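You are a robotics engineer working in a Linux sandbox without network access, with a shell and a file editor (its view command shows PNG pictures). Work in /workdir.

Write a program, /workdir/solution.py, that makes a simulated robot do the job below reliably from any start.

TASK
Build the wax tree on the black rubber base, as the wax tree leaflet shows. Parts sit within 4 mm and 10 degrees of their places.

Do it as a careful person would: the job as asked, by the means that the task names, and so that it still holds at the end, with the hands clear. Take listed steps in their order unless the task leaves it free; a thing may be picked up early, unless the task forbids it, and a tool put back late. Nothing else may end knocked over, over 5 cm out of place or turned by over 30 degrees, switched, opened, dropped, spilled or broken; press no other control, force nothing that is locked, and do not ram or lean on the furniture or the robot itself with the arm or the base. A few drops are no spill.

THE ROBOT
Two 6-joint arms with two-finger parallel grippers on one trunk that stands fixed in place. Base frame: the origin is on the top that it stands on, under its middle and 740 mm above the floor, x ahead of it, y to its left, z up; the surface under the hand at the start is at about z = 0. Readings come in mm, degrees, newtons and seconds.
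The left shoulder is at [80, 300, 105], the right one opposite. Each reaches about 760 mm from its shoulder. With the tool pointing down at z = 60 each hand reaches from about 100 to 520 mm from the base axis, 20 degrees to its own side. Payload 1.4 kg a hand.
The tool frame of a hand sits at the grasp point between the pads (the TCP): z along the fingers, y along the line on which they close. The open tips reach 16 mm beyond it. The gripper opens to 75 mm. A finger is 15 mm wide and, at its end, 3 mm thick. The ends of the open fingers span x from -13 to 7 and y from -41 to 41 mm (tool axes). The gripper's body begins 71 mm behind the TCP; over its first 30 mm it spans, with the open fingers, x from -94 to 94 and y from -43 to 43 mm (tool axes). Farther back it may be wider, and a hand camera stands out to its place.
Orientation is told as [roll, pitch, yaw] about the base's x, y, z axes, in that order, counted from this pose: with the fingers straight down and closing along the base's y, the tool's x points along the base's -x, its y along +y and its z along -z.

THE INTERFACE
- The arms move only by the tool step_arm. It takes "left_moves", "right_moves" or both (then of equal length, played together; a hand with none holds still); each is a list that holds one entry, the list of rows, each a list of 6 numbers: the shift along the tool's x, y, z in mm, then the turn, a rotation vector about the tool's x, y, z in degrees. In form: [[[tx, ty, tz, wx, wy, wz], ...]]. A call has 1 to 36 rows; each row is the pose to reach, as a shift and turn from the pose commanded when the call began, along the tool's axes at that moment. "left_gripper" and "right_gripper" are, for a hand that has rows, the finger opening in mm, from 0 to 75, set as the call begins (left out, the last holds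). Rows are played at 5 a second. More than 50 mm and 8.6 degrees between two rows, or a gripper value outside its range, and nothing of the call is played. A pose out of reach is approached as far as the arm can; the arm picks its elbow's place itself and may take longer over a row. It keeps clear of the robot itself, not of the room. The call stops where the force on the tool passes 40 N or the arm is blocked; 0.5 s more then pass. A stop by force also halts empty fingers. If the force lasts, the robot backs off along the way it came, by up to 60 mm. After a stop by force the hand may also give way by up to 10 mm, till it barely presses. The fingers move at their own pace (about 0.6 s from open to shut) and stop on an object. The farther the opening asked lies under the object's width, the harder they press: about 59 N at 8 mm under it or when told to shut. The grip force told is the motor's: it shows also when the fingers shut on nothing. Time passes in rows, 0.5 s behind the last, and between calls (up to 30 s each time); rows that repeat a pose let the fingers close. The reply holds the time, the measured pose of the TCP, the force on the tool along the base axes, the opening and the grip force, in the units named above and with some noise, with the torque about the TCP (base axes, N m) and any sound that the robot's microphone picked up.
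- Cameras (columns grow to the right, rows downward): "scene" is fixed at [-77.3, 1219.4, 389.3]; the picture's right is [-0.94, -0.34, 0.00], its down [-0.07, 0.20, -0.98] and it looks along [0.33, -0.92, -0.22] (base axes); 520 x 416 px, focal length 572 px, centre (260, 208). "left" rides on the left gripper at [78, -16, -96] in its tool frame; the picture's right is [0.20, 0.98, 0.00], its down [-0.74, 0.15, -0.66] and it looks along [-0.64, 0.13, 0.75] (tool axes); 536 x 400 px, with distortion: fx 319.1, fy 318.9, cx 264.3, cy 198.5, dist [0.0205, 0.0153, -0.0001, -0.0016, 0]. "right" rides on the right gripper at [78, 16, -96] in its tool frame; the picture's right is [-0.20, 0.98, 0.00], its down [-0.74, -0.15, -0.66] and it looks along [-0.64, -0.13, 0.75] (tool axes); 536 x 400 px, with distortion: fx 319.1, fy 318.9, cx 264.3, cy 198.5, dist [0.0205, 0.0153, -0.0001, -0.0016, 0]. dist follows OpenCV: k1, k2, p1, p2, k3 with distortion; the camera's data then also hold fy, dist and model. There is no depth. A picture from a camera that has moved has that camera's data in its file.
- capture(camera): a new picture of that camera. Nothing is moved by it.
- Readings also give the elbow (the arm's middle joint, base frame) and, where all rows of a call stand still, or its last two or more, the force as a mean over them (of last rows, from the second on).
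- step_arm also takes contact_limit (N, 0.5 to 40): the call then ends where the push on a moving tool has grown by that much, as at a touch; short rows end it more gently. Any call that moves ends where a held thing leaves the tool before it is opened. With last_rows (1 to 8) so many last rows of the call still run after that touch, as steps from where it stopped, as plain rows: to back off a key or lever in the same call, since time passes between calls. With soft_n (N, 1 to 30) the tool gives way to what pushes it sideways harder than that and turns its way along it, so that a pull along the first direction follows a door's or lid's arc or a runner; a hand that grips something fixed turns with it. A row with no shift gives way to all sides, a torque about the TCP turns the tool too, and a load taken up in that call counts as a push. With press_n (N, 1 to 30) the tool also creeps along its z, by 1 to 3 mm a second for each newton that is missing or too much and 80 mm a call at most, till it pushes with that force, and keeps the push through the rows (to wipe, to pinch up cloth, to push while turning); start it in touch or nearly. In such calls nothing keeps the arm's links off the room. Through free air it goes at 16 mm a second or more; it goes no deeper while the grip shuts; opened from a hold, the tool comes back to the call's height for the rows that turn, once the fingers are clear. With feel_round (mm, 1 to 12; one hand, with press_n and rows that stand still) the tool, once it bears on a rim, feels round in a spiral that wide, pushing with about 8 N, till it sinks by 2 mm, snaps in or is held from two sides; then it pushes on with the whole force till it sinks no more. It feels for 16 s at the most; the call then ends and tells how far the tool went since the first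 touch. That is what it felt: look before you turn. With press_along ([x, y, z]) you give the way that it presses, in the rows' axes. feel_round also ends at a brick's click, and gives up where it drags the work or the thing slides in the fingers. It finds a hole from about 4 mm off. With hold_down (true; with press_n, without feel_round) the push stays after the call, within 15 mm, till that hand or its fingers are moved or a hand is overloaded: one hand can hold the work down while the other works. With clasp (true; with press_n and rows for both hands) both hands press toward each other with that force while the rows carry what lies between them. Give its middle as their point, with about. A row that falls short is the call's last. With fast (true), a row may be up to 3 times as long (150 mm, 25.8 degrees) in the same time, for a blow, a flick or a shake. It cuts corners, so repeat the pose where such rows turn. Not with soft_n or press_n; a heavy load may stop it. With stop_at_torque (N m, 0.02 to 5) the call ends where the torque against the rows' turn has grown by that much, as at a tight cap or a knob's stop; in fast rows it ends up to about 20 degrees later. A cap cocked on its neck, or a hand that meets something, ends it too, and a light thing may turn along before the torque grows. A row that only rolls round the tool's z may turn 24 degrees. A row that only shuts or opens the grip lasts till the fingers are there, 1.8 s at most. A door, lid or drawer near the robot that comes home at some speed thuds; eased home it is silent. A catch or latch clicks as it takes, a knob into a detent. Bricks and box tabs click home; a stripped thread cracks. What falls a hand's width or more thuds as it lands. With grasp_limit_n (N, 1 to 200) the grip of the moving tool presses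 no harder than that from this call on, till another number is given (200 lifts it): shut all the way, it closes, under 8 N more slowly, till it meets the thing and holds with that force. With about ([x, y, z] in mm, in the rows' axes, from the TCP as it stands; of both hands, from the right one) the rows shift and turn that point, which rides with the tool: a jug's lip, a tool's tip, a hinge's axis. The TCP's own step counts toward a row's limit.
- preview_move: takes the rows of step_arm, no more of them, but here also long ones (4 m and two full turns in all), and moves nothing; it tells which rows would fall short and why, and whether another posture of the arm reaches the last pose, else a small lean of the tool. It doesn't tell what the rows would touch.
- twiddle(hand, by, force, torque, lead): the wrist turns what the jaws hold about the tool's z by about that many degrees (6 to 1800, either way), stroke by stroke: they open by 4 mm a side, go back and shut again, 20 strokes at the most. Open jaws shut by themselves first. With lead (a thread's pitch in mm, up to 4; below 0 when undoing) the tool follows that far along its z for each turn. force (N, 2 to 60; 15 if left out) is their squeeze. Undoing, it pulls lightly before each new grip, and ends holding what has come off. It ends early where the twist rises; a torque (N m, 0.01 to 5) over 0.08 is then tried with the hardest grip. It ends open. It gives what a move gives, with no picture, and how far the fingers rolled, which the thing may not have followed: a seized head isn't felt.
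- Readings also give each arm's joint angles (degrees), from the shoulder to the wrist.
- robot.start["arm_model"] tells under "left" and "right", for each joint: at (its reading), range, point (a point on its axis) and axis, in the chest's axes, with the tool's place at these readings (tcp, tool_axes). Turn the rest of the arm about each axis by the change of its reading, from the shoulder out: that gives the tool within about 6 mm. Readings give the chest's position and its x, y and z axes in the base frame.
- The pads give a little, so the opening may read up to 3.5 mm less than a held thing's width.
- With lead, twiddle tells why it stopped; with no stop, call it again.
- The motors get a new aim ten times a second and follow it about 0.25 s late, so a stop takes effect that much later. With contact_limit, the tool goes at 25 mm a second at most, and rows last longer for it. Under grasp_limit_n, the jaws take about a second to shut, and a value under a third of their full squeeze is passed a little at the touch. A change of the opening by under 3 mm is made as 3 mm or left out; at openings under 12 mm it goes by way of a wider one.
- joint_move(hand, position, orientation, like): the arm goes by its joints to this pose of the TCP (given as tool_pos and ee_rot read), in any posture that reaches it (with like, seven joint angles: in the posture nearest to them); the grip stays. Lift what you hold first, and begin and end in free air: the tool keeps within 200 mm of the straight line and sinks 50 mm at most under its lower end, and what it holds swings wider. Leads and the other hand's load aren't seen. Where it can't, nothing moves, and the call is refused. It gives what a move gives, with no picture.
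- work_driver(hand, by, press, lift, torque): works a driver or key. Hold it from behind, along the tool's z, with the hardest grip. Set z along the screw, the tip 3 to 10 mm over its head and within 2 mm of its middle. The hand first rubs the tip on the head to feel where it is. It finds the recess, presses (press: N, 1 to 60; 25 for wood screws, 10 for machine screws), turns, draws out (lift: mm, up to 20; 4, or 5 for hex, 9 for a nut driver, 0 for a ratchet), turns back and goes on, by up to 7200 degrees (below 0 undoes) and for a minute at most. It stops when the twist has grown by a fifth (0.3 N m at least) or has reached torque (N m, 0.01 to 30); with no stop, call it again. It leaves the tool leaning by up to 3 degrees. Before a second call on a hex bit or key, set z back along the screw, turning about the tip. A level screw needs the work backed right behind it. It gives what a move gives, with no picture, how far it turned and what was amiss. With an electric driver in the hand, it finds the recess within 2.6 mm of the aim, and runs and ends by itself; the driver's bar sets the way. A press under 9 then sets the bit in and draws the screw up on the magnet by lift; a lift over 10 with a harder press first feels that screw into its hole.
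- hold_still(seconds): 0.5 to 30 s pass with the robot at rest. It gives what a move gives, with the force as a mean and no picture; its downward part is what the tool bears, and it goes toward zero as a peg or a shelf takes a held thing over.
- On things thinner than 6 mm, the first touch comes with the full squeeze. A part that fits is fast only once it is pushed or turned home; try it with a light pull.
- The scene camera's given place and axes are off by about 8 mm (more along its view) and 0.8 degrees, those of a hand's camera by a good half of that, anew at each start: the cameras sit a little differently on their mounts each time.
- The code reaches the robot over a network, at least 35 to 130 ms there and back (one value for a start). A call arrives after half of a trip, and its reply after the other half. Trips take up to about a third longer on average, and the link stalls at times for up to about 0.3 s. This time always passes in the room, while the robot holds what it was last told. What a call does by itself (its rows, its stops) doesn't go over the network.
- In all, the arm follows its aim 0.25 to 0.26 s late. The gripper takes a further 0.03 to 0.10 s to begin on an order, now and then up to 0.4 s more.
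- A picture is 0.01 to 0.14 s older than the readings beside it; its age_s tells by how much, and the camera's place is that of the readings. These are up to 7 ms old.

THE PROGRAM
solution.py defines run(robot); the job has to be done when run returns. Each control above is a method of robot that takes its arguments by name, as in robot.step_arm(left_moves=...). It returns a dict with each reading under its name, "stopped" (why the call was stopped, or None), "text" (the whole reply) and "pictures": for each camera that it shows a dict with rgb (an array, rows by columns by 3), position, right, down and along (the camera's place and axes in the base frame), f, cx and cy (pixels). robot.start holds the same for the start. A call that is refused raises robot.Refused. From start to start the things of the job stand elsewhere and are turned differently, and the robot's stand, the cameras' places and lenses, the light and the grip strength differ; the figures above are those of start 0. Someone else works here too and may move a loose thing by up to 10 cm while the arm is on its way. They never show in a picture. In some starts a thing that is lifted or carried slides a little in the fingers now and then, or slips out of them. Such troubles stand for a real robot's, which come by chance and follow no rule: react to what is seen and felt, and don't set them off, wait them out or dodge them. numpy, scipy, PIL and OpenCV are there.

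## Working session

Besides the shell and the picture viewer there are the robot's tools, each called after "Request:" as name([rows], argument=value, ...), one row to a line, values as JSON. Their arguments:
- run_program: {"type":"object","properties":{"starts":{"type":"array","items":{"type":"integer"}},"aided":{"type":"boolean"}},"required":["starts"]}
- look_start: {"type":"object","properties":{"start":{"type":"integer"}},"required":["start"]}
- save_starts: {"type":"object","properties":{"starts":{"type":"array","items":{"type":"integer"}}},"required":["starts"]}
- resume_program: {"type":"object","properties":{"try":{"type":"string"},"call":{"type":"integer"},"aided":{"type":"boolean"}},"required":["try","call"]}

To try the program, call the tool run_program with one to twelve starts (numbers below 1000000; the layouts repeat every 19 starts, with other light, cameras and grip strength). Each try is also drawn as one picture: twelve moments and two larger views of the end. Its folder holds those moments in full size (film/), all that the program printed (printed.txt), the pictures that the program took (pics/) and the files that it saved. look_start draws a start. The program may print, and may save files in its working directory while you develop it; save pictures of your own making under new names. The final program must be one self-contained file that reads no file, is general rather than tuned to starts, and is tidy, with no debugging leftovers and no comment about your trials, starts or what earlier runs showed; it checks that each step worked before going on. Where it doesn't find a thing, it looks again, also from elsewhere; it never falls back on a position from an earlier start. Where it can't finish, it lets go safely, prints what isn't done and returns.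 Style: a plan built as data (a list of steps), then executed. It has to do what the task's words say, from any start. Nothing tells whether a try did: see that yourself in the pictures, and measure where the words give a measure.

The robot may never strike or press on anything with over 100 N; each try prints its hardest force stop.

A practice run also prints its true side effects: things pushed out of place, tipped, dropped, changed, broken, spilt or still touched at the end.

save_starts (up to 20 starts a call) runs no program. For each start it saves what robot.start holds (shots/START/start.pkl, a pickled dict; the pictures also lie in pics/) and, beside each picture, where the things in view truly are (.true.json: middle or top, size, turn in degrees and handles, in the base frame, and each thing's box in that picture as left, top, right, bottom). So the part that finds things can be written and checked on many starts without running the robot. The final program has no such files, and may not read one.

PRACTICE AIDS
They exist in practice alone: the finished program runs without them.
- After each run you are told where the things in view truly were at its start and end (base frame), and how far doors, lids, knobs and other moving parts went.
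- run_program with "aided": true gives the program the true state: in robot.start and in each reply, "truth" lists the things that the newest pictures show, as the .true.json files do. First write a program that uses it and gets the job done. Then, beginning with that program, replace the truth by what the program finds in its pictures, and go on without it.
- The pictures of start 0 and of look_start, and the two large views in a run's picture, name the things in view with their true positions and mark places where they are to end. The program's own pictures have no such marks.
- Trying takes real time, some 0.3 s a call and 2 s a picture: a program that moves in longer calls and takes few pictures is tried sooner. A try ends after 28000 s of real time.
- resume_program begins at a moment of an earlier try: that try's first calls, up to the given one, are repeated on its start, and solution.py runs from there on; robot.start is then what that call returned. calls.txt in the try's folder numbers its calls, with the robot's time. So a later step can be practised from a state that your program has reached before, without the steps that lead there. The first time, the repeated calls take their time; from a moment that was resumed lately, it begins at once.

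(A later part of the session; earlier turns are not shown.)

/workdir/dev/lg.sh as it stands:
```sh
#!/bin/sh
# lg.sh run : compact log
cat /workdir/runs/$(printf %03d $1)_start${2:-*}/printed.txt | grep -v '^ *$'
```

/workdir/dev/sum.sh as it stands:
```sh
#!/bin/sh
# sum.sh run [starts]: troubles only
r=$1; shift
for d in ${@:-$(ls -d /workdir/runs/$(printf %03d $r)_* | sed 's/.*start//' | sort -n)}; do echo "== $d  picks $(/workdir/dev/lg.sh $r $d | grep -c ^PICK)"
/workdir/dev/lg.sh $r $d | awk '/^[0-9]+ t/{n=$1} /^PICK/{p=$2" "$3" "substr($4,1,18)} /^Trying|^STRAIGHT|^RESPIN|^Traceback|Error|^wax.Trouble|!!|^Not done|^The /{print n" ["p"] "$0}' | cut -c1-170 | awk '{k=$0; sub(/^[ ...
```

Request:
run_program(starts=[62,67,68,69,70,71,72,73,74,75,76,77], aided=true)

```text
start 62: the program ran to its end; ended at 1579 s after 1352 calls; force stops 0; side effects: none; picture: runs/044_start62/film.png
truly, at the start (base frame, mm): rubber sprue base middle [339.0, -26.0, 13.0], turned 97.0 degrees; wax sprue button middle [128.0, -169.0, 21.0], turned 70.0 degrees; wax runner wheel middle [152.0, 191.0, 29.0], turned 18.0 degrees; wax ring pattern middle [257.0, -242.0, 24.0], turned -90.0 degrees; wax ring pattern middle [303.0, -242.0, 24.0], turned -90.0 degrees; wax ring pattern middle [349.0, -242.0, 24.0], turned -90.0 degrees; wax ring pattern middle [395.0, -242.0, 24.0], turned -90.0 degrees; wax ring pattern middle [441.0, -243.0, 24.0], turned -90.0 degrees; wax runner wheel middle [285.0, 278.0, 29.0], turned -67.0 degrees; wax crescent pattern middle [304.0, -192.0, 20.0], turned -90.0 degrees; wax crescent pattern middle [350.0, -192.0, 20.0], turned -90.0 degrees; wax crescent pattern middle [396.0, -192.0, 20.0], turned -90.0 degrees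; wax crescent pattern middle [442.0, -193.0, 20.0], turned -90.0 degrees; wax runner wheel middle [489.0, 296.0, 29.0], turned -104.0 degrees; wax drop pattern middle [249.0, 126.0, 24.0], turned -89.0 degrees; wax drop pattern middle [433.0, 128.0, 24.0], turned -89.0 degrees
truly, at the end (base frame, mm): rubber sprue base middle [339.0, -26.0, 13.0], turned 97.0 degrees; wax runner wheel middle [337.0, -29.0, 158.0], turned -34.0 degrees; wax ring pattern middle [358.0, -51.0, 60.0], turned -140.0 degrees; wax runner wheel middle [339.0, -23.0, 66.0], turned -179.0 degrees; wax crescent pattern middle [339.0, 5.0, 102.0], turned 179.0 degrees; wax crescent pattern middle [369.0, -18.0, 102.0], turned -71.0 degrees; wax crescent pattern middle [320.0, -50.0, 102.0], turned 143.0 degrees; wax crescent pattern middle [357.0, -51.0, 102.0], turned -142.0 degrees; wax crescent pattern middle [310.0, -17.0, 102.0], turned -105.0 degrees; wax runner wheel middle [339.0, -23.0, 112.0], turned 179.0 degrees; wax drop pattern middle [368.0, -15.0, 151.0], turned -70.0 degrees; wax drop pattern middle [321.0, -51.0, 151.0], turned 147.0 degrees; wax drop pattern middle [308.0, -17.0, 151.0], turned -109.0 degrees; wax drop pattern middle [336.0, 6.0, 151.0], turned 6.0 degrees; wax star pattern middle [339.0, -26.0, 199.0], turned 39.0 degrees; pronged bar middle [350.0, -374.0, 9.0], turned 0.0 degrees

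start 67: the program ran to its end; ended at 1110 s after 947 calls; force stops 0; side effects: none; picture: runs/044_start67/film.png
truly, at the start (base frame, mm): rubber sprue base middle [424.0, -14.0, 13.0], turned 165.0 degrees; wax sprue button middle [128.0, -64.0, 21.0], turned -172.0 degrees; wax runner wheel middle [215.0, 311.0, 29.0], turned 51.0 degrees; wax ring pattern middle [256.0, -217.0, 24.0], turned -87.0 degrees; wax ring pattern middle [302.0, -215.0, 24.0], turned -87.0 degrees; wax ring pattern middle [348.0, -213.0, 24.0], turned -87.0 degrees; wax ring pattern middle [394.0, -211.0, 24.0], turned -87.0 degrees; wax ring pattern middle [440.0, -208.0, 24.0], turned -87.0 degrees; wax runner wheel middle [176.0, 154.0, 29.0], turned -105.0 degrees; wax crescent pattern middle [254.0, -167.0, 20.0], turned -87.0 degrees; wax crescent pattern middle [300.0, -165.0, 20.0], turned -87.0 degrees; wax crescent pattern middle [346.0, -163.0, 20.0], turned -87.0 degrees; wax crescent pattern middle [391.0, -161.0, 20.0], turned -87.0 degrees; wax crescent pattern middle [437.0, -159.0, 20.0], turned -87.0 degrees; wax runner wheel middle [304.0, 30.0, 29.0], turned 98.0 degrees; wax drop pattern middle [376.0, 167.0, 24.0], turned -100.0 degrees
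truly, at the end (base frame, mm): rubber sprue base middle [424.0, -14.0, 13.0], turned 165.0 degrees; wax runner wheel middle [426.0, -13.0, 158.0], turned 99.0 degrees; wax ring pattern middle [430.0, 16.0, 60.0], turned 166.0 degrees; wax ring pattern middle [437.0, -41.0, 60.0], turned -150.0 degrees; wax runner wheel middle [424.0, -10.0, 112.0], turned 169.0 degrees; wax crescent pattern middle [401.0, -35.0, 102.0], turned 135.0 degrees; wax crescent pattern middle [454.0, -10.0, 102.0], turned -81.0 degrees; wax crescent pattern middle [429.0, 17.0, 102.0], turned 169.0 degrees; wax crescent pattern middle [437.0, -41.0, 102.0], turned -155.0 degrees; wax crescent pattern middle [397.0, 2.0, 102.0], turned -119.0 degrees; wax runner wheel middle [427.0, -13.0, 66.0], turned 99.0 degrees; wax drop pattern middle [453.0, -10.0, 151.0], turned -83.0 degrees; wax drop pattern middle [439.0, -40.0, 151.0], turned -152.0 degrees; wax drop pattern middle [396.0, 2.0, 151.0], turned -116.0 degrees; wax drop pattern middle [403.0, -34.0, 151.0], turned -46.0 degrees; wax drop pattern middle [429.0, 18.0, 151.0], turned -12.0 degrees

start 68: the program ran to its end; ended at 1151 s after 1005 calls; force stops 0; side effects: none; picture: runs/044_start68/film.png
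truly, at the start (base frame, mm): rubber sprue base middle [334.0, -17.0, 13.0], turned 18.0 degrees; wax sprue button middle [122.0, -23.0, 21.0], turned -92.0 degrees; wax runner wheel middle [100.0, 132.0, 29.0], turned 34.0 degrees; wax ring pattern middle [250.0, -288.0, 24.0], turned -67.0 degrees; wax ring pattern middle [293.0, -270.0, 24.0], turned -67.0 degrees; wax ring pattern middle [335.0, -253.0, 24.0], turned -67.0 degrees; wax ring pattern middle [378.0, -235.0, 24.0], turned -67.0 degrees; wax runner wheel middle [281.0, 264.0, 29.0], turned 96.0 degrees; wax crescent pattern middle [231.0, -242.0, 20.0], turned -67.0 degrees; wax crescent pattern middle [274.0, -224.0, 20.0], turned -67.0 degrees; wax crescent pattern middle [316.0, -207.0, 20.0], turned -67.0 degrees; wax crescent pattern middle [358.0, -189.0, 20.0], turned -67.0 degrees; wax runner wheel middle [407.0, 283.0, 29.0], turned 159.0 degrees; wax drop pattern middle [258.0, 100.0, 24.0], turned -90.0 degrees; wax drop pattern middle [304.0, 100.0, 24.0], turned -90.0 degrees; wax drop pattern middle [350.0, 100.0, 24.0], turned -90.0 degrees
truly, at the end (base frame, mm): rubber sprue base middle [334.0, -17.0, 13.0], turned 18.0 degrees; wax runner wheel middle [334.0, -14.0, 158.0], turned -179.0 degrees; wax ring pattern middle [318.0, -43.0, 60.0], turned 148.0 degrees; wax ring pattern middle [332.0, 14.0, 60.0], turned -1.0 degrees; wax ring pattern middle [304.0, -10.0, 60.0], turned 74.0 degrees; wax runner wheel middle [332.0, -19.0, 66.0], turned -34.0 degrees; wax crescent pattern middle [333.0, 14.0, 102.0], turned -1.0 degrees; wax crescent pattern middle [352.0, -42.0, 102.0], turned 36.0 degrees; wax crescent pattern middle [362.0, -8.0, 102.0], turned 108.0 degrees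; wax crescent pattern middle [316.0, -42.0, 102.0], turned -37.0 degrees; wax crescent pattern middle [304.0, -8.0, 102.0], turned -107.0 degrees; wax runner wheel middle [337.0, -16.0, 112.0], turned 109.0 degrees; wax drop pattern middle [363.0, -7.0, 151.0], turned -70.0 degrees; wax drop pattern middle [315.0, -44.0, 151.0], turned -36.0 degrees; wax drop pattern middle [304.0, -8.0, 151.0], turned -108.0 degrees; wax drop pattern middle [333.0, 14.0, 151.0], turned 2.0 degrees

start 69: the program ran to its end; ended at 1586 s after 1218 calls; force stops 0; side effects: none; picture: runs/044_start69/film.png
truly, at the start (base frame, mm): rubber sprue base middle [343.0, -28.0, 13.0], turned -34.0 degrees; wax sprue button middle [463.0, -49.0, 21.0], turned 102.0 degrees; wax ring pattern middle [257.0, -266.0, 24.0], turned -66.0 degrees; wax ring pattern middle [299.0, -247.0, 24.0], turned -66.0 degrees; wax ring pattern middle [341.0, -228.0, 24.0], turned -66.0 degrees; wax ring pattern middle [383.0, -209.0, 24.0], turned -66.0 degrees; wax runner wheel middle [323.0, 281.0, 29.0], turned 12.0 degrees; wax crescent pattern middle [237.0, -220.0, 20.0], turned -66.0 degrees; wax crescent pattern middle [278.0, -201.0, 20.0], turned -66.0 degrees; wax crescent pattern middle [320.0, -182.0, 20.0], turned -66.0 degrees; wax crescent pattern middle [362.0, -163.0, 20.0], turned -66.0 degrees; wax runner wheel middle [580.0, 247.0, 29.0], turned -88.0 degrees; wax drop pattern middle [227.0, 138.0, 24.0], turned -87.0 degrees; wax drop pattern middle [273.0, 140.0, 24.0], turned -87.0 degrees; wax drop pattern middle [319.0, 143.0, 24.0], turned -87.0 degrees; wax drop pattern middle [365.0, 145.0, 24.0], turned -87.0 degrees
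truly, at the end (base frame, mm): rubber sprue base middle [343.0, -28.0, 13.0], turned -34.0 degrees; wax sprue button middle [343.0, -28.0, 28.0], turned 118.0 degrees; wax runner wheel middle [344.0, -30.0, 112.0], turned 35.0 degrees; wax ring pattern middle [372.0, -18.0, 60.0], turned 105.0 degrees; wax ring pattern middle [343.0, 3.0, 60.0], turned 0.0 degrees; wax runner wheel middle [341.0, -30.0, 66.0], turned -37.0 degrees; wax crescent pattern middle [372.0, -19.0, 102.0], turned 108.0 degrees; wax runner wheel middle [340.0, -27.0, 158.0], turned -110.0 degrees; wax drop pattern middle [362.0, -53.0, 151.0], turned -148.0 degrees; wax drop pattern middle [314.0, -17.0, 151.0], turned -112.0 degrees; wax drop pattern middle [372.0, -19.0, 151.0], turned -76.0 degrees; wax drop pattern middle [324.0, -52.0, 151.0], turned -37.0 degrees; wax drop pattern middle [342.0, 2.0, 151.0], turned 2.0 degrees; wax star pattern middle [342.0, -28.0, 199.0], turned -144.0 degrees; wide pattern board middle [290.0, -223.0, 7.0], turned -66.0 degrees; pronged bar middle [350.0, -374.0, 9.0], turned 0.0 degrees

start 70: the program ran to its end; ended at 1133 s after 926 calls; force stops 0; side effects: none; picture: runs/044_start70/film.png
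truly, at the start (base frame, mm): rubber sprue base middle [349.0, 88.0, 13.0], turned -100.0 degrees; wax sprue button middle [191.0, -34.0, 21.0], turned -41.0 degrees; wax runner wheel middle [140.0, 201.0, 29.0], turned -47.0 degrees; wax ring pattern middle [182.0, -155.0, 24.0], turned -87.0 degrees; wax ring pattern middle [228.0, -153.0, 24.0], turned -87.0 degrees; wax ring pattern middle [274.0, -150.0, 24.0], turned -87.0 degrees; wax ring pattern middle [320.0, -148.0, 24.0], turned -87.0 degrees; wax runner wheel middle [232.0, 328.0, 29.0], turned 63.0 degrees; wax runner wheel middle [384.0, 316.0, 29.0], turned 95.0 degrees; wax drop pattern middle [395.0, 203.0, 24.0], turned -87.0 degrees; wax drop pattern middle [441.0, 205.0, 24.0], turned -87.0 degrees; wax star pattern middle [396.0, -29.0, 24.0], turned -146.0 degrees; pronged bar middle [350.0, -330.0, 9.0], turned 0.0 degrees; pronged bar middle [350.0, -274.0, 9.0], turned 0.0 degrees; pronged bar middle [350.0, -386.0, 9.0], turned 0.0 degrees; narrow pattern board middle [350.0, 201.0, 7.0], turned -87.0 degrees
truly, at the end (base frame, mm): rubber sprue base middle [349.0, 88.0, 13.0], turned -100.0 degrees; wax runner wheel middle [346.0, 87.0, 158.0], turned -66.0 degrees; wax runner wheel middle [345.0, 87.0, 112.0], turned -66.0 degrees; wax runner wheel middle [351.0, 88.0, 66.0], turned 77.0 degrees; wax drop pattern middle [351.0, 58.0, 151.0], turned 4.0 degrees; wax drop pattern middle [365.0, 114.0, 151.0], turned -34.0 degrees; wax drop pattern middle [320.0, 76.0, 151.0], turned -68.0 degrees; wax star pattern middle [348.0, 89.0, 199.0], turned 150.0 degrees; pronged bar middle [350.0, -330.0, 9.0], turned 0.0 degrees; pronged bar middle [350.0, -274.0, 9.0], turned 0.0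 degrees; pronged bar middle [350.0, -386.0, 9.0], turned 0.0 degrees; narrow pattern board middle [351.0, 201.0, 7.0], turned -87.0 degrees; wide pattern board middle [227.0, -128.0, 7.0], turned -87.0 degrees; copper hook middle [238.0, -530.0, 38.0], turned -90.0 degrees; sprue block middle [225.0, 70.0, 9.0], turned -90.0 degrees; hook block middle [225.0, -560.0, 10.0], turned -90.0 degrees

start 71: the program ran to its end; ended at 1167 s after 1045 calls; force stops 0; side effects: none; picture: runs/044_start71/film.png
truly, at the start (base frame, mm): rubber sprue base middle [392.0, 84.0, 13.0], turned 64.0 degrees; wax sprue button middle [443.0, 400.0, 21.0], turned 79.0 degrees; wax runner wheel middle [219.0, 320.0, 29.0], turned -69.0 degrees; wax ring pattern middle [222.0, -123.0, 24.0], turned -84.0 degrees; wax ring pattern middle [268.0, -118.0, 24.0], turned -84.0 degrees; wax ring pattern middle [314.0, -113.0, 24.0], turned -84.0 degrees; wax runner wheel middle [345.0, 308.0, 29.0], turned 171.0 degrees; wax crescent pattern middle [263.0, -68.0, 20.0], turned -84.0 degrees; wax runner wheel middle [511.0, 370.0, 29.0], turned 71.0 degrees; wax drop pattern middle [258.0, 200.0, 24.0], turned -90.0 degrees; wax drop pattern middle [304.0, 200.0, 24.0], turned -90.0 degrees; wax drop pattern middle [350.0, 200.0, 24.0], turned -90.0 degrees; wax drop pattern middle [396.0, 200.0, 24.0], turned -90.0 degrees; wax drop pattern middle [442.0, 200.0, 24.0], turned -90.0 degrees; wax star pattern middle [192.0, -228.0, 24.0], turned 39.0 degrees; pronged bar middle [350.0, -330.0, 9.0], turned 0.0 degrees
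truly, at the end (base frame, mm): rubber sprue base middle [392.0, 84.0, 13.0], turned 64.0 degrees; wax runner wheel middle [390.0, 81.0, 112.0], turned -26.0 degrees; wax ring pattern middle [419.0, 98.0, 60.0], turned -63.0 degrees; wax ring pattern middle [386.0, 115.0, 60.0], turned 9.0 degrees; wax ring pattern middle [361.0, 89.0, 60.0], turned -97.0 degrees; wax runner wheel middle [391.0, 87.0, 66.0], turned -171.0 degrees; wax crescent pattern middle [361.0, 88.0, 102.0], turned -100.0 degrees; wax runner wheel middle [394.0, 81.0, 158.0], turned 44.0 degrees; wax drop pattern middle [413.0, 61.0, 151.0], turned -137.0 degrees; wax drop pattern middle [360.0, 87.0, 151.0], turned -102.0 degrees; wax drop pattern middle [421.0, 96.0, 151.0], turned -60.0 degrees; wax star pattern middle [392.0, 83.0, 199.0], turned 151.0 degrees; pronged bar middle [350.0, -330.0, 9.0], turned 0.0 degrees; pronged bar middle [350.0, -274.0, 9.0], turned 0.0 degrees; pronged bar middle [350.0, -386.0, 9.0], turned 0.0 degrees; narrow pattern board middle [352.0, 200.0, 7.0], turned -90.0 degrees

start 72: the program ran to its end; ended at 1293 s after 1150 calls; force stops 0; side effects: none; picture: runs/044_start72/film.png
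truly, at the start (base frame, mm): rubber sprue base middle [361.0, -64.0, 13.0], turned 62.0 degrees; wax sprue button middle [180.0, -46.0, 21.0], turned -107.0 degrees; wax runner wheel middle [169.0, 235.0, 29.0], turned -19.0 degrees; wax ring pattern middle [185.0, -277.0, 24.0], turned -79.0 degrees; wax ring pattern middle [230.0, -269.0, 24.0], turned -79.0 degrees; wax ring pattern middle [276.0, -260.0, 24.0], turned -79.0 degrees; wax ring pattern middle [321.0, -252.0, 24.0], turned -79.0 degrees; wax ring pattern middle [366.0, -243.0, 24.0], turned -79.0 degrees; wax runner wheel middle [362.0, 285.0, 29.0], turned -110.0 degrees; wax crescent pattern middle [176.0, -228.0, 20.0], turned -79.0 degrees; wax crescent pattern middle [221.0, -219.0, 20.0], turned -79.0 degrees; wax crescent pattern middle [266.0, -211.0, 20.0], turned -79.0 degrees; wax crescent pattern middle [312.0, -203.0, 20.0], turned -79.0 degrees; wax crescent pattern middle [357.0, -194.0, 20.0], turned -79.0 degrees; wax runner wheel middle [521.0, 291.0, 29.0], turned -105.0 degrees; wax drop pattern middle [176.0, 68.0, 24.0], turned -86.0 degrees
truly, at the end (base frame, mm): rubber sprue base middle [361.0, -64.0, 13.0], turned 62.0 degrees; wax sprue button middle [361.0, -64.0, 28.0], turned 176.0 degrees; wax runner wheel middle [358.0, -65.0, 158.0], turned -62.0 degrees; wax ring pattern middle [365.0, -95.0, 60.0], turned -174.0 degrees; wax ring pattern middle [339.0, -42.0, 60.0], turned -134.0 degrees; wax ring pattern middle [391.0, -69.0, 60.0], turned 79.0 degrees; wax ring pattern middle [333.0, -78.0, 60.0], turned 117.0 degrees; wax runner wheel middle [362.0, -61.0, 66.0], turned 153.0 degrees; wax crescent pattern middle [375.0, -37.0, 102.0], turned -29.0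 degrees; wax crescent pattern middle [364.0, -94.0, 102.0], turned -172.0 degrees; wax crescent pattern middle [391.0, -69.0, 102.0], turned -100.0 degrees; wax crescent pattern middle [332.0, -77.0, 102.0], turned -65.0 degrees; wax crescent pattern middle [339.0, -41.0, 102.0], turned -135.0 degrees; wax runner wheel middle [358.0, -62.0, 112.0], turned -137.0 degrees; wax drop pattern middle [391.0, -68.0, 151.0], turned -96.0 degrees; wax drop pattern middle [338.0, -43.0, 151.0], turned -133.0 degrees

start 73: the program ran to its end; ended at 1317 s after 972 calls; force stops 0; side effects: none; picture: runs/044_start73/film.png
truly, at the start (base frame, mm): rubber sprue base middle [337.0, 183.0, 13.0], turned -86.0 degrees; wax sprue button middle [427.0, 229.0, 21.0], turned 10.0 degrees; wax runner wheel middle [276.0, 382.0, 29.0], turned 13.0 degrees; wax ring pattern middle [252.0, 19.0, 24.0], turned -91.0 degrees; wax ring pattern middle [298.0, 18.0, 24.0], turned -91.0 degrees; wax ring pattern middle [344.0, 17.0, 24.0], turned -91.0 degrees; wax ring pattern middle [390.0, 17.0, 24.0], turned -91.0 degrees; wax ring pattern middle [436.0, 16.0, 24.0], turned -91.0 degrees; wax runner wheel middle [97.0, 451.0, 29.0], turned -125.0 degrees; wax crescent pattern middle [253.0, 69.0, 20.0], turned -91.0 degrees; wax crescent pattern middle [299.0, 68.0, 20.0], turned -91.0 degrees; wax crescent pattern middle [345.0, 67.0, 20.0], turned -91.0 degrees; wax crescent pattern middle [391.0, 67.0, 20.0], turned -91.0 degrees; wax crescent pattern middle [437.0, 66.0, 20.0], turned -91.0 degrees; wax runner wheel middle [438.0, 407.0, 29.0], turned -117.0 degrees; wax drop pattern middle [258.0, 300.0, 24.0], turned -90.0 degrees
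truly, at the end (base frame, mm): rubber sprue base middle [337.0, 183.0, 13.0], turned -86.0 degrees; wax sprue button middle [338.0, 183.0, 28.0], turned 53.0 degrees; wax runner wheel middle [339.0, 181.0, 66.0], turned 46.0 degrees; wax ring pattern middle [360.0, 162.0, 60.0], turned 47.0 degrees; wax ring pattern middle [365.0, 198.0, 60.0], turned -62.0 degrees; wax ring pattern middle [324.0, 155.0, 60.0], turned -23.0 degrees; wax ring pattern middle [307.0, 187.0, 60.0], turned -99.0 degrees; wax ring pattern middle [332.0, 214.0, 60.0], turned 11.0 degrees; wax runner wheel middle [340.0, 181.0, 158.0], turned 47.0 degrees; wax crescent pattern middle [365.0, 198.0, 102.0], turned -61.0 degrees; wax crescent pattern middle [360.0, 162.0, 102.0], turned -132.0 degrees; wax crescent pattern middle [307.0, 187.0, 102.0], turned 87.0 degrees; wax crescent pattern middle [333.0, 215.0, 102.0], turned 15.0 degrees; wax crescent pattern middle [324.0, 155.0, 102.0], turned -26.0 degrees; wax runner wheel middle [337.0, 186.0, 112.0], turned -169.0 degrees; wax drop pattern middle [307.0, 187.0, 151.0], turned -99.0 degrees

start 74: the program ran to its end; ended at 1097 s after 1010 calls; force stops 0; side effects: none; picture: runs/044_start74/film.png
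truly, at the start (base frame, mm): rubber sprue base middle [339.0, -37.0, 13.0], turned -96.0 degrees; wax sprue button middle [147.0, -43.0, 21.0], turned -138.0 degrees; wax runner wheel middle [251.0, 301.0, 29.0], turned -81.0 degrees; wax ring pattern middle [268.0, -273.0, 24.0], turned -92.0 degrees; wax ring pattern middle [314.0, -274.0, 24.0], turned -92.0 degrees; wax ring pattern middle [360.0, -276.0, 24.0], turned -92.0 degrees; wax ring pattern middle [406.0, -277.0, 24.0], turned -92.0 degrees; wax ring pattern middle [452.0, -279.0, 24.0], turned -92.0 degrees; wax crescent pattern middle [270.0, -223.0, 20.0], turned -92.0 degrees; wax crescent pattern middle [316.0, -224.0, 20.0], turned -92.0 degrees; wax crescent pattern middle [362.0, -226.0, 20.0], turned -92.0 degrees; wax crescent pattern middle [408.0, -227.0, 20.0], turned -92.0 degrees; wax crescent pattern middle [454.0, -229.0, 20.0], turned -92.0 degrees; wax runner wheel middle [444.0, 302.0, 29.0], turned -14.0 degrees; wax drop pattern middle [166.0, 71.0, 24.0], turned -75.0 degrees; wax drop pattern middle [211.0, 83.0, 24.0], turned -75.0 degrees
truly, at the end (base frame, mm): rubber sprue base middle [339.0, -37.0, 13.0], turned -96.0 degrees; wax runner wheel middle [337.0, -39.0, 66.0], turned -36.0 degrees; wax ring pattern middle [368.0, -27.0, 60.0], turned -71.0 degrees; wax ring pattern middle [355.0, -63.0, 60.0], turned -140.0 degrees; wax runner wheel middle [339.0, -33.0, 158.0], turned -180.0 degrees; wax crescent pattern middle [368.0, -27.0, 102.0], turned -71.0 degrees; wax crescent pattern middle [320.0, -62.0, 102.0], turned 143.0 degrees; wax crescent pattern middle [357.0, -62.0, 102.0], turned -141.0 degrees; wax runner wheel middle [337.0, -39.0, 112.0],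 turned -36.0 degrees; wax drop pattern middle [357.0, -63.0, 151.0], turned -145.0 degrees; wax drop pattern middle [309.0, -27.0, 151.0], turned -106.0 degrees; wax drop pattern middle [320.0, -61.0, 151.0], turned -36.0 degrees; wax drop pattern middle [368.0, -26.0, 151.0], turned -71.0 degrees; wax drop pattern middle [338.0, -5.0, 151.0], turned 2.0 degrees; wax star pattern middle [339.0, -36.0, 199.0], turned -73.0 degrees; pronged bar middle [350.0, -374.0, 9.0], turned 0.0 degrees

start 75: the program ran to its end; ended at 1060 s after 987 calls; force stops 0; side effects: none; picture: runs/044_start75/film.png
truly, at the start (base frame, mm): rubber sprue base middle [381.0, -15.0, 13.0], turned 25.0 degrees; wax runner wheel middle [204.0, 234.0, 29.0], turned -70.0 degrees; wax ring pattern middle [280.0, -227.0, 24.0], turned -84.0 degrees; wax ring pattern middle [326.0, -222.0, 24.0], turned -84.0 degrees; wax ring pattern middle [372.0, -217.0, 24.0], turned -84.0 degrees; wax ring pattern middle [418.0, -212.0, 24.0], turned -84.0 degrees; wax ring pattern middle [463.0, -207.0, 24.0], turned -84.0 degrees; wax runner wheel middle [382.0, 280.0, 29.0], turned -87.0 degrees; wax crescent pattern middle [275.0, -177.0, 20.0], turned -84.0 degrees; wax crescent pattern middle [321.0, -172.0, 20.0], turned -84.0 degrees; wax crescent pattern middle [366.0, -167.0, 20.0], turned -84.0 degrees; wax crescent pattern middle [412.0, -162.0, 20.0], turned -84.0 degrees; wax crescent pattern middle [458.0, -157.0, 20.0], turned -84.0 degrees; wax runner wheel middle [550.0, 281.0, 29.0], turned 168.0 degrees; wax drop pattern middle [237.0, 114.0, 24.0], turned -86.0 degrees; wax star pattern middle [195.0, -190.0, 24.0], turned 72.0 degrees
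truly, at the end (base frame, mm): rubber sprue base middle [381.0, -15.0, 13.0], turned 25.0 degrees; wax sprue button middle [381.0, -16.0, 28.0], turned -47.0 degrees; wax runner wheel middle [381.0, -13.0, 112.0], turned 176.0 degrees; wax ring pattern middle [411.0, -8.0, 60.0], turned -74.0 degrees; wax ring pattern middle [383.0, 15.0, 60.0], turned 177.0 degrees; wax ring pattern middle [361.0, -40.0, 60.0], turned 141.0 degrees; wax ring pattern middle [397.0, -42.0, 60.0], turned -147.0 degrees; wax ring pattern middle [350.0, -6.0, 60.0], turned -111.0 degrees; wax runner wheel middle [381.0, -13.0, 66.0], turned 177.0 degrees; wax crescent pattern middle [410.0, -9.0, 102.0], turned -74.0 degrees; wax crescent pattern middle [383.0, 15.0, 102.0], turned 177.0 degrees; wax crescent pattern middle [360.0, -39.0, 102.0], turned 141.0 degrees; wax crescent pattern middle [397.0, -41.0, 102.0], turned -145.0 degrees; wax crescent pattern middle [352.0, -4.0, 102.0], turned -110.0 degrees; wax runner wheel middle [383.0, -15.0, 158.0], turned 107.0 degrees; wax drop pattern middle [410.0, -7.0, 151.0], turned -75.0 degrees

start 76: the program ran to its end; ended at 1035 s after 926 calls; force stops 0; side effects: none; picture: runs/044_start76/film.png
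truly, at the start (base frame, mm): rubber sprue base middle [385.0, 41.0, 13.0], turned 142.0 degrees; wax runner wheel middle [281.0, 267.0, 29.0], turned -57.0 degrees; wax ring pattern middle [384.0, -181.0, 24.0], turned -96.0 degrees; wax ring pattern middle [430.0, -186.0, 24.0], turned -96.0 degrees; wax ring pattern middle [475.0, -190.0, 24.0], turned -96.0 degrees; wax runner wheel middle [416.0, 433.0, 29.0], turned -86.0 degrees; wax crescent pattern middle [343.0, -127.0, 20.0], turned -96.0 degrees; wax crescent pattern middle [389.0, -132.0, 20.0], turned -96.0 degrees; wax crescent pattern middle [435.0, -136.0, 20.0], turned -96.0 degrees; wax crescent pattern middle [480.0, -141.0, 20.0], turned -96.0 degrees; wax runner wheel middle [419.0, 335.0, 29.0], turned -81.0 degrees; wax drop pattern middle [244.0, 166.0, 24.0], turned -87.0 degrees; wax drop pattern middle [290.0, 169.0, 24.0], turned -87.0 degrees; wax drop pattern middle [336.0, 171.0, 24.0], turned -87.0 degrees; wax drop pattern middle [382.0, 174.0, 24.0], turned -87.0 degrees; wax drop pattern middle [427.0, 177.0, 24.0], turned -87.0 degrees
truly, at the end (base frame, mm): rubber sprue base middle [385.0, 41.0, 13.0], turned 142.0 degrees; wax sprue button middle [385.0, 41.0, 28.0], turned -1.0 degrees; wax runner wheel middle [383.0, 39.0, 66.0], turned -31.0 degrees; wax ring pattern middle [413.0, 53.0, 60.0], turned -67.0 degrees; wax ring pattern middle [382.0, 72.0, 60.0], turned -179.0 degrees; wax runner wheel middle [385.0, 44.0, 158.0], turned -175.0 degrees; wax crescent pattern middle [414.0, 52.0, 102.0], turned -63.0 degrees; wax crescent pattern middle [382.0, 72.0, 102.0], turned -175.0 degrees; wax runner wheel middle [382.0, 42.0, 112.0], turned -102.0 degrees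; wax drop pattern middle [404.0, 19.0, 151.0], turned -137.0 degrees; wax drop pattern middle [415.0, 52.0, 151.0], turned -63.0 degrees; wax star pattern middle [385.0, 41.0, 199.0], turned 150.0 degrees; pronged bar middle [350.0, -330.0, 9.0], turned 0.0 degrees; pronged bar middle [350.0, -274.0, 9.0], turned 0.0 degrees; pronged bar middle [350.0, -386.0, 9.0], turned 0.0 degrees; narrow pattern board middle [338.0, 172.0, 7.0], turned -87.0 degrees

start 77: the program ran to its end; ended at 1041 s after 1019 calls; force stops 0; side effects: none; picture: runs/044_start77/film.png
truly, at the start (base frame, mm): rubber sprue base middle [365.0, 10.0, 13.0], turned -90.0 degrees; wax sprue button middle [408.0, 95.0, 21.0], turned 163.0 degrees; wax runner wheel middle [198.0, 305.0, 29.0], turned -34.0 degrees; wax ring pattern middle [182.0, -194.0, 24.0], turned -82.0 degrees; wax ring pattern middle [228.0, -188.0, 24.0], turned -82.0 degrees; wax ring pattern middle [273.0, -182.0, 24.0], turned -82.0 degrees; wax ring pattern middle [319.0, -176.0, 24.0], turned -82.0 degrees; wax ring pattern middle [364.0, -170.0, 24.0], turned -82.0 degrees; wax runner wheel middle [154.0, 172.0, 29.0], turned -49.0 degrees; wax crescent pattern middle [175.0, -145.0, 20.0], turned -82.0 degrees; wax crescent pattern middle [221.0, -138.0, 20.0], turned -82.0 degrees; wax crescent pattern middle [267.0, -132.0, 20.0], turned -82.0 degrees; wax crescent pattern middle [312.0, -126.0, 20.0], turned -82.0 degrees; wax crescent pattern middle [358.0, -120.0, 20.0], turned -82.0 degrees; wax runner wheel middle [327.0, 329.0, 29.0], turned 153.0 degrees; wax drop pattern middle [258.0, 176.0, 24.0], turned -94.0 degrees
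truly, at the end (base frame, mm): rubber sprue base middle [365.0, 10.0, 13.0], turned -90.0 degrees; wax sprue button middle [364.0, 10.0, 28.0], turned 143.0 degrees; wax runner wheel middle [364.0, 13.0, 158.0], turned -176.0 degrees; wax ring pattern middle [334.0, 17.0, 60.0], turned -102.0 degrees; wax ring pattern middle [385.0, -13.0, 60.0], turned -140.0 degrees; wax ring pattern middle [393.0, 22.0, 60.0], turned -65.0 degrees; wax ring pattern middle [362.0, 41.0, 60.0], turned -174.0 degrees; wax ring pattern middle [348.0, -16.0, 60.0], turned 147.0 degrees; wax runner wheel middle [361.0, 11.0, 112.0], turned -104.0 degrees; wax crescent pattern middle [393.0, 22.0, 102.0], turned -68.0 degrees; wax crescent pattern middle [349.0, -17.0, 102.0], turned 150.0 degrees; wax crescent pattern middle [363.0, 40.0, 102.0], turned -177.0 degrees; wax crescent pattern middle [384.0, -14.0, 102.0], turned -141.0 degrees; wax crescent pattern middle [334.0, 18.0, 102.0], turned -102.0 degrees; wax runner wheel middle [366.0, 8.0, 66.0], turned 41.0 degrees; wax drop pattern middle [384.0, -15.0, 151.0], turned -136.0 degrees
```

```bash
cd /workdir; sh dev/sum.sh 44 | grep -v -E 'joints allow|stops so far' | cut -c1-220 | head -120
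```

```text
== 62  picks 33
378 [338 right ring(242.0,-242.7,] STRAIGHTEN 378 ring [  0.38  -0.26   6.17 -15.73]
402 [378 right ring(294.7,-18.1,4] STRAIGHTENED 402 ring [ 0.16 -0.65  6.1  -0.46]
870 [857 left drop(328.0,124.3,5]    !! 871 step_arm {'stopped': 'stopped in row 9 (left hand): the held thing left the tool; the commanded pose is now the measured one',
870 [857 left drop(328.0,124.3,5] Trying again: stopped in row 9 (left hand): the held thing left the tool; the commanded pose is now the measured one.
889 [884 left drop(325.6,127.2,1] Trying again: the drop is not in sight.
1159 [1152 left drop(121.2,71.0,2.] Trying again: the drop is not where it should be.
1202 [1167 left drop(122.0,62.1,2.] Trying again: the left hand does not come to rest at its goal.
1349 [1281 right star(291.2,-313.4,] The wax tree stands as the leaflet shows it.
TREE bu +0/0 | wh +2/0 | ri -1/8 -0/0 +3/1 -0/0 -1/0 | wh -2/0 | cr +5/8 +0/0 +3/0 +2/7 +0/0 | wh +1/0 | dr +1/0 +1/0 +0/1 +4/7 -3/1 | st +1/0
== 67  picks 20
945 [894 right star(263.6,-56.5,0] The wax tree stands as the leaflet shows it.
TREE bu -0/0 | wh +0/0 | ri +2/0 +2/8 -3/8 +1/0 -1/6 | wh -1/0 | cr -0/0 +1/0 -1/0 +1/0 +0/0 | wh +0/0 | dr +0/5 +0/4 -3/6 +1/8 -2/5 | st +0/0
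== 68  picks 21
360 [300 right ring(371.3,-235.7,] STRAIGHTEN 360 ring [ 0.58 -0.14  7.03  7.14]
380 [360 right ring(309.5,-42.4,4] STRAIGHTENED 380 ring [ 0.26 -1.03  1.29 -0.48]
1003 [961 right star(430.9,-58.2,0] The wax tree stands as the leaflet shows it.
TREE bu -0/0 | wh +1/0 | ri -2/7 +2/7 +0/6 +0/0 -3/0 | wh -2/0 | cr -1/0 -1/0 -0/7 -2/0 +1/0 | wh -1/0 | dr +1/1 +2/0 -1/0 -1/6 +1/0 | st -0/0
== 69  picks 22
473 [461 right ring(265.5,-265.6,]    !! 474 step_arm {'stopped': 'stopped in row 8 (right hand): the held thing left the tool; the commanded pose is now the measured one
473 [461 right ring(265.5,-265.6,] Trying again: stopped in row 8 (right hand): the held thing left the tool; the commanded pose is now the measured one.
1216 [1170 right star(217.5,84.6,0.] The wax tree stands as the leaflet shows it.
TREE bu -0/0 | wh -3/0 | ri -3/5 +4/7 -3/0 -0/1 -3/8 | wh -0/0 | cr -0/0 +0/1 +1/0 -0/0 +1/0 | wh -0/0 | dr -0/1 -2/7 -2/1 +3/6 -2/1 | st +1/0
== 70  picks 20
922 [872 left star(393.7,-35.0,0] The wax tree stands as the leaflet shows it.
TREE bu -0/0 | wh +3/0 | ri +2/0 +2/0 -1/0 +4/7 +2/1 | wh +1/0 | cr +1/0 +0/0 -0/0 -2/0 +2/0 | wh +1/0 | dr -0/0 +0/5 -3/4 -1/5 -1/0 | st +1/1
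== 71  picks 20
1041 [982 left star(190.8,-227.4,] The wax tree stands as the leaflet shows it.
TREE bu -0/0 | wh -0/0 | ri -0/0 -0/0 +0/0 +2/0 +0/0 | wh +0/0 | cr +0/0 -1/0 +2/0 -2/0 -2/0 | wh -2/0 | dr -3/8 -0/0 +1/6 -0/0 -1/7 | st -2/0
== 72  picks 23
711 [694 right wheel(161.5,239.9,] Trying again: the right arm has no free way.
   x3
1042 [1025 right star(247.8,-101.0,] Trying again: the fingers did not close on the star.
1067 [1050 right star(249.4,-93.0,1]    !! 1069 step_arm {'stopped': 'stopped in row 1 (right hand): the held thing left the tool; the commanded pose is now the measured 
1067 [1050 right star(249.4,-93.0,1] Trying again: stopped in row 1 (right hand): the held thing left the tool; the commanded pose is now the measured one.
1148 [1098 right star(242.6,-90.6,1] The wax tree stands as the leaflet shows it.
TREE bu +0/0 | wh -1/0 | ri +1/0 +1/0 -3/0 -1/0 -3/0 | wh -1/0 | cr -0/0 +0/0 +1/0 -1/0 +2/0 | wh +1/0 | dr -2/7 -1/1 +2/0 -3/7 +1/0 | st -0/0
== 73  picks 20
968 [917 left star(202.0,-29.6,0] The wax tree stands as the leaflet shows it.
TREE bu -0/0 | wh -0/0 | ri +0/0 -0/1 +0/0 -1/0 +3/0 | wh +0/0 | cr -0/0 +1/0 +1/0 +4/8 +4/0 | wh +0/0 | dr +2/3 -1/0 -2/0 +2/0 -2/7 | st +1/0
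== 74  picks 20
1006 [945 left star(196.5,191.3,0] The wax tree stands as the leaflet shows it.
TREE bu +0/0 | wh +0/0 | ri +4/7 +3/1 -3/0 +0/0 -2/0 | wh +0/1 | cr -1/0 +2/0 +1/0 +2/0 +1/5 | wh -0/0 | dr +0/0 -1/5 +1/0 +1/0 +2/0 | st -0/0
== 75  picks 20
985 [931 left star(186.1,-193.1,] The wax tree stands as the leaflet shows it.
TREE bu +0/0 | wh -0/0 | ri +1/6 +0/0 +0/0 +1/0 +1/0 | wh -1/0 | cr +2/0 +1/0 +2/8 +2/0 +1/0 | wh +1/0 | dr -2/1 -2/0 -2/0 -0/1 +0/0 | st -4/0
== 76  picks 20
924 [887 left star(348.3,343.7,0] The wax tree stands as the leaflet shows it.
TREE bu +0/0 | wh +2/0 | ri -1/6 -1/0 -4/3 +1/0 -0/1 | wh -0/0 | cr -3/7 -1/0 +3/7 -1/0 +2/0 | wh -1/0 | dr -1/1 -1/0 +2/6 +3/7 -4/7 | st +2/0
== 77  picks 20
1016 [972 right star(364.4,-293.0,] The wax tree stands as the leaflet shows it.
TREE bu -0/0 | wh +2/0 | ri +1/0 -2/0 -0/0 +3/0 +1/0 | wh -1/1 | cr +1/7 -2/0 -0/0 -1/7 +2/0 | wh -1/0 | dr -4/8 -3/7 -1/7 +2/7 -1/4 | st +1/0
```

```bash
cd /workdir/dev; OMP_NUM_THREADS=1 python3 judge.py 44 2>&1 | cut -c1-250 | head -80; cat judge.py
```

```text
044_start62 wh2 -2/0 | wh3 +1/0 | ri +0/0 +3/0 +0/0 +0/0 +1/7 | cr +0/0 +3/0 +2/8 +0/0 +4/8 | dr +1/0 +0/0 +0/0
044_start67 wh2 -2/0 | wh3 +0/0 | ri -1/7 +3/0 +3/8 -5/8 +1/0 | cr +2/1 +0/0 +2/0 +0/1 +0/7 | dr -2/5
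044_start68 wh2 -1/0 | wh3 -1/0 | ri +2/8 +4/8 +0/0 -3/0 +0/7 | cr -2/0 -1/0 -1/7 -2/0 +0/0 | dr -1/0 +0/0 +1/0
044_start69 wh2 +0/0 | wh3 -1/0 | ri -3/8 +5/8 -2/0 +1/0 -4/8 | cr -1/0 +0/0 +1/0 +0/0 +0/0 | dr +1/0 -2/8 -2/0 -2/0
044_start70 wh2 +1/0 | wh3 +1/0 | ri +2/0 +2/0 +1/0 -1/0 +4/8 | cr +0/0 -1/0 -2/0 +2/0 +1/0 | dr -2/1 -2/1 +0/7 -4/8 -1/5
044_start71 wh2 +1/0 | wh3 -1/0 | ri +0/0 +0/0 +0/0 +0/0 +2/0 | cr -2/0 +0/0 -1/0 +2/0 -2/0 | dr -5/8 -1/0 +4/8 -2/8
044_start72 wh2 -2/0 | wh3 +1/0 | ri +0/0 -3/0 -2/0 -3/0 +1/0 | cr +0/0 +1/0 +1/0 +0/0 +2/0 | dr +2/0
044_start73 wh2 +1/0 | wh3 +1/0 | ri +3/0 +1/0 +0/0 +1/0 -1/0 | cr -1/0 +1/0 +0/1 +4/8 +4/0 | dr -2/0
044_start74 wh2 +0/0 | wh3 +0/0 | ri -2/0 +4/8 +1/0 -3/0 +1/0 | cr -1/0 +3/0 +1/0 +3/0 +1/7 | dr -1/7
044_start75 wh2 -1/0 | wh3 +2/0 | ri +0/0 +0/0 +1/0 +0/0 +0/7 | cr +1/0 +3/8 +2/0 +1/0 +2/0 | dr -2/0 -2/1
044_start76 wh2 +1/0 | wh3 +0/0 | ri +0/0 -1/7 +0/0 -4/0 +1/0 | cr -5/8 -2/0 +3/8 -1/0 +1/0 | dr -2/0 +2/7 +4/8 -3/7 +0/0
044_start77 wh2 -1/0 | wh3 -1/0 | ri -2/0 -1/0 +2/0 +1/0 +1/0 | cr +2/8 -1/0 +0/0 -1/8 +2/0 | dr +4/8
# judge.py run [starts]: the true tree at the last sight of each part
from util import *
import glob
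def judge(d,verbose=True):
    st={};b=None;pats=[]
    for l in records(d+'/looks.pkl'):
        T=l['truth'] or []
        for t in T:
            if 'rubber' in t['name']: b=np.array(t['centre'][:2])
        if b is None: continue
        for t in T:
            c=np.array(t['centre'])
            if not t['name'].startswith('wax') or norm(c[:2]-b)>40: continue
            nm=t['name'].split()[1][:2].replace('ru','wh').replace('sp','bu');z=c[2]
            zs={'bu':[28],'wh':[66,112,158],'ri':[60],'cr':[102],'dr':[151],'st':[199]}[nm]
            if min(abs(z-np.array(zs)))>3: continue
            t=dict(t,n=l['n'],h=heading(c[:2]-b),nm=nm)
            if nm in('ri','cr','dr'):
                pats=[p for p in pats if p['nm']!=nm or abs(wrap(p['h']-t['h']))>30]+[t]
            else: st[nm+(str(int(round((z-20)/46))) if nm=='wh' else '')]=t
    if 'wh1' not in st: print(d,'no tree');return
    ref=st['wh1']['yaw'];o=[]
    for k in 'wh2','wh3','st':
        if k in st: o.append(f"{k} {wrap(st[k]['yaw']-ref,36):+.0f}/{st[k]['tilt']}")
    for nm,w in ('ri','wh1'),('cr','wh2'),('dr','wh3'):
        if w not in st: continue
        o.append(nm+' '+' '.join(f"{wrap(p['yaw']-st[w]['yaw'],36):+.0f}/{p['tilt']}" for p in sorted(pats,key=lambda p:p['h']) if p['nm']==nm))
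    print(d.split('/')[-1],' | '.join(o))
if __name__=='__main__':
    for d in sorted(sum([glob.glob(f'/workdir/runs/{int(sys.argv[1]):03d}_start{s}') for s in sys.argv[2:] or ['*']],[])): judge(d)
```

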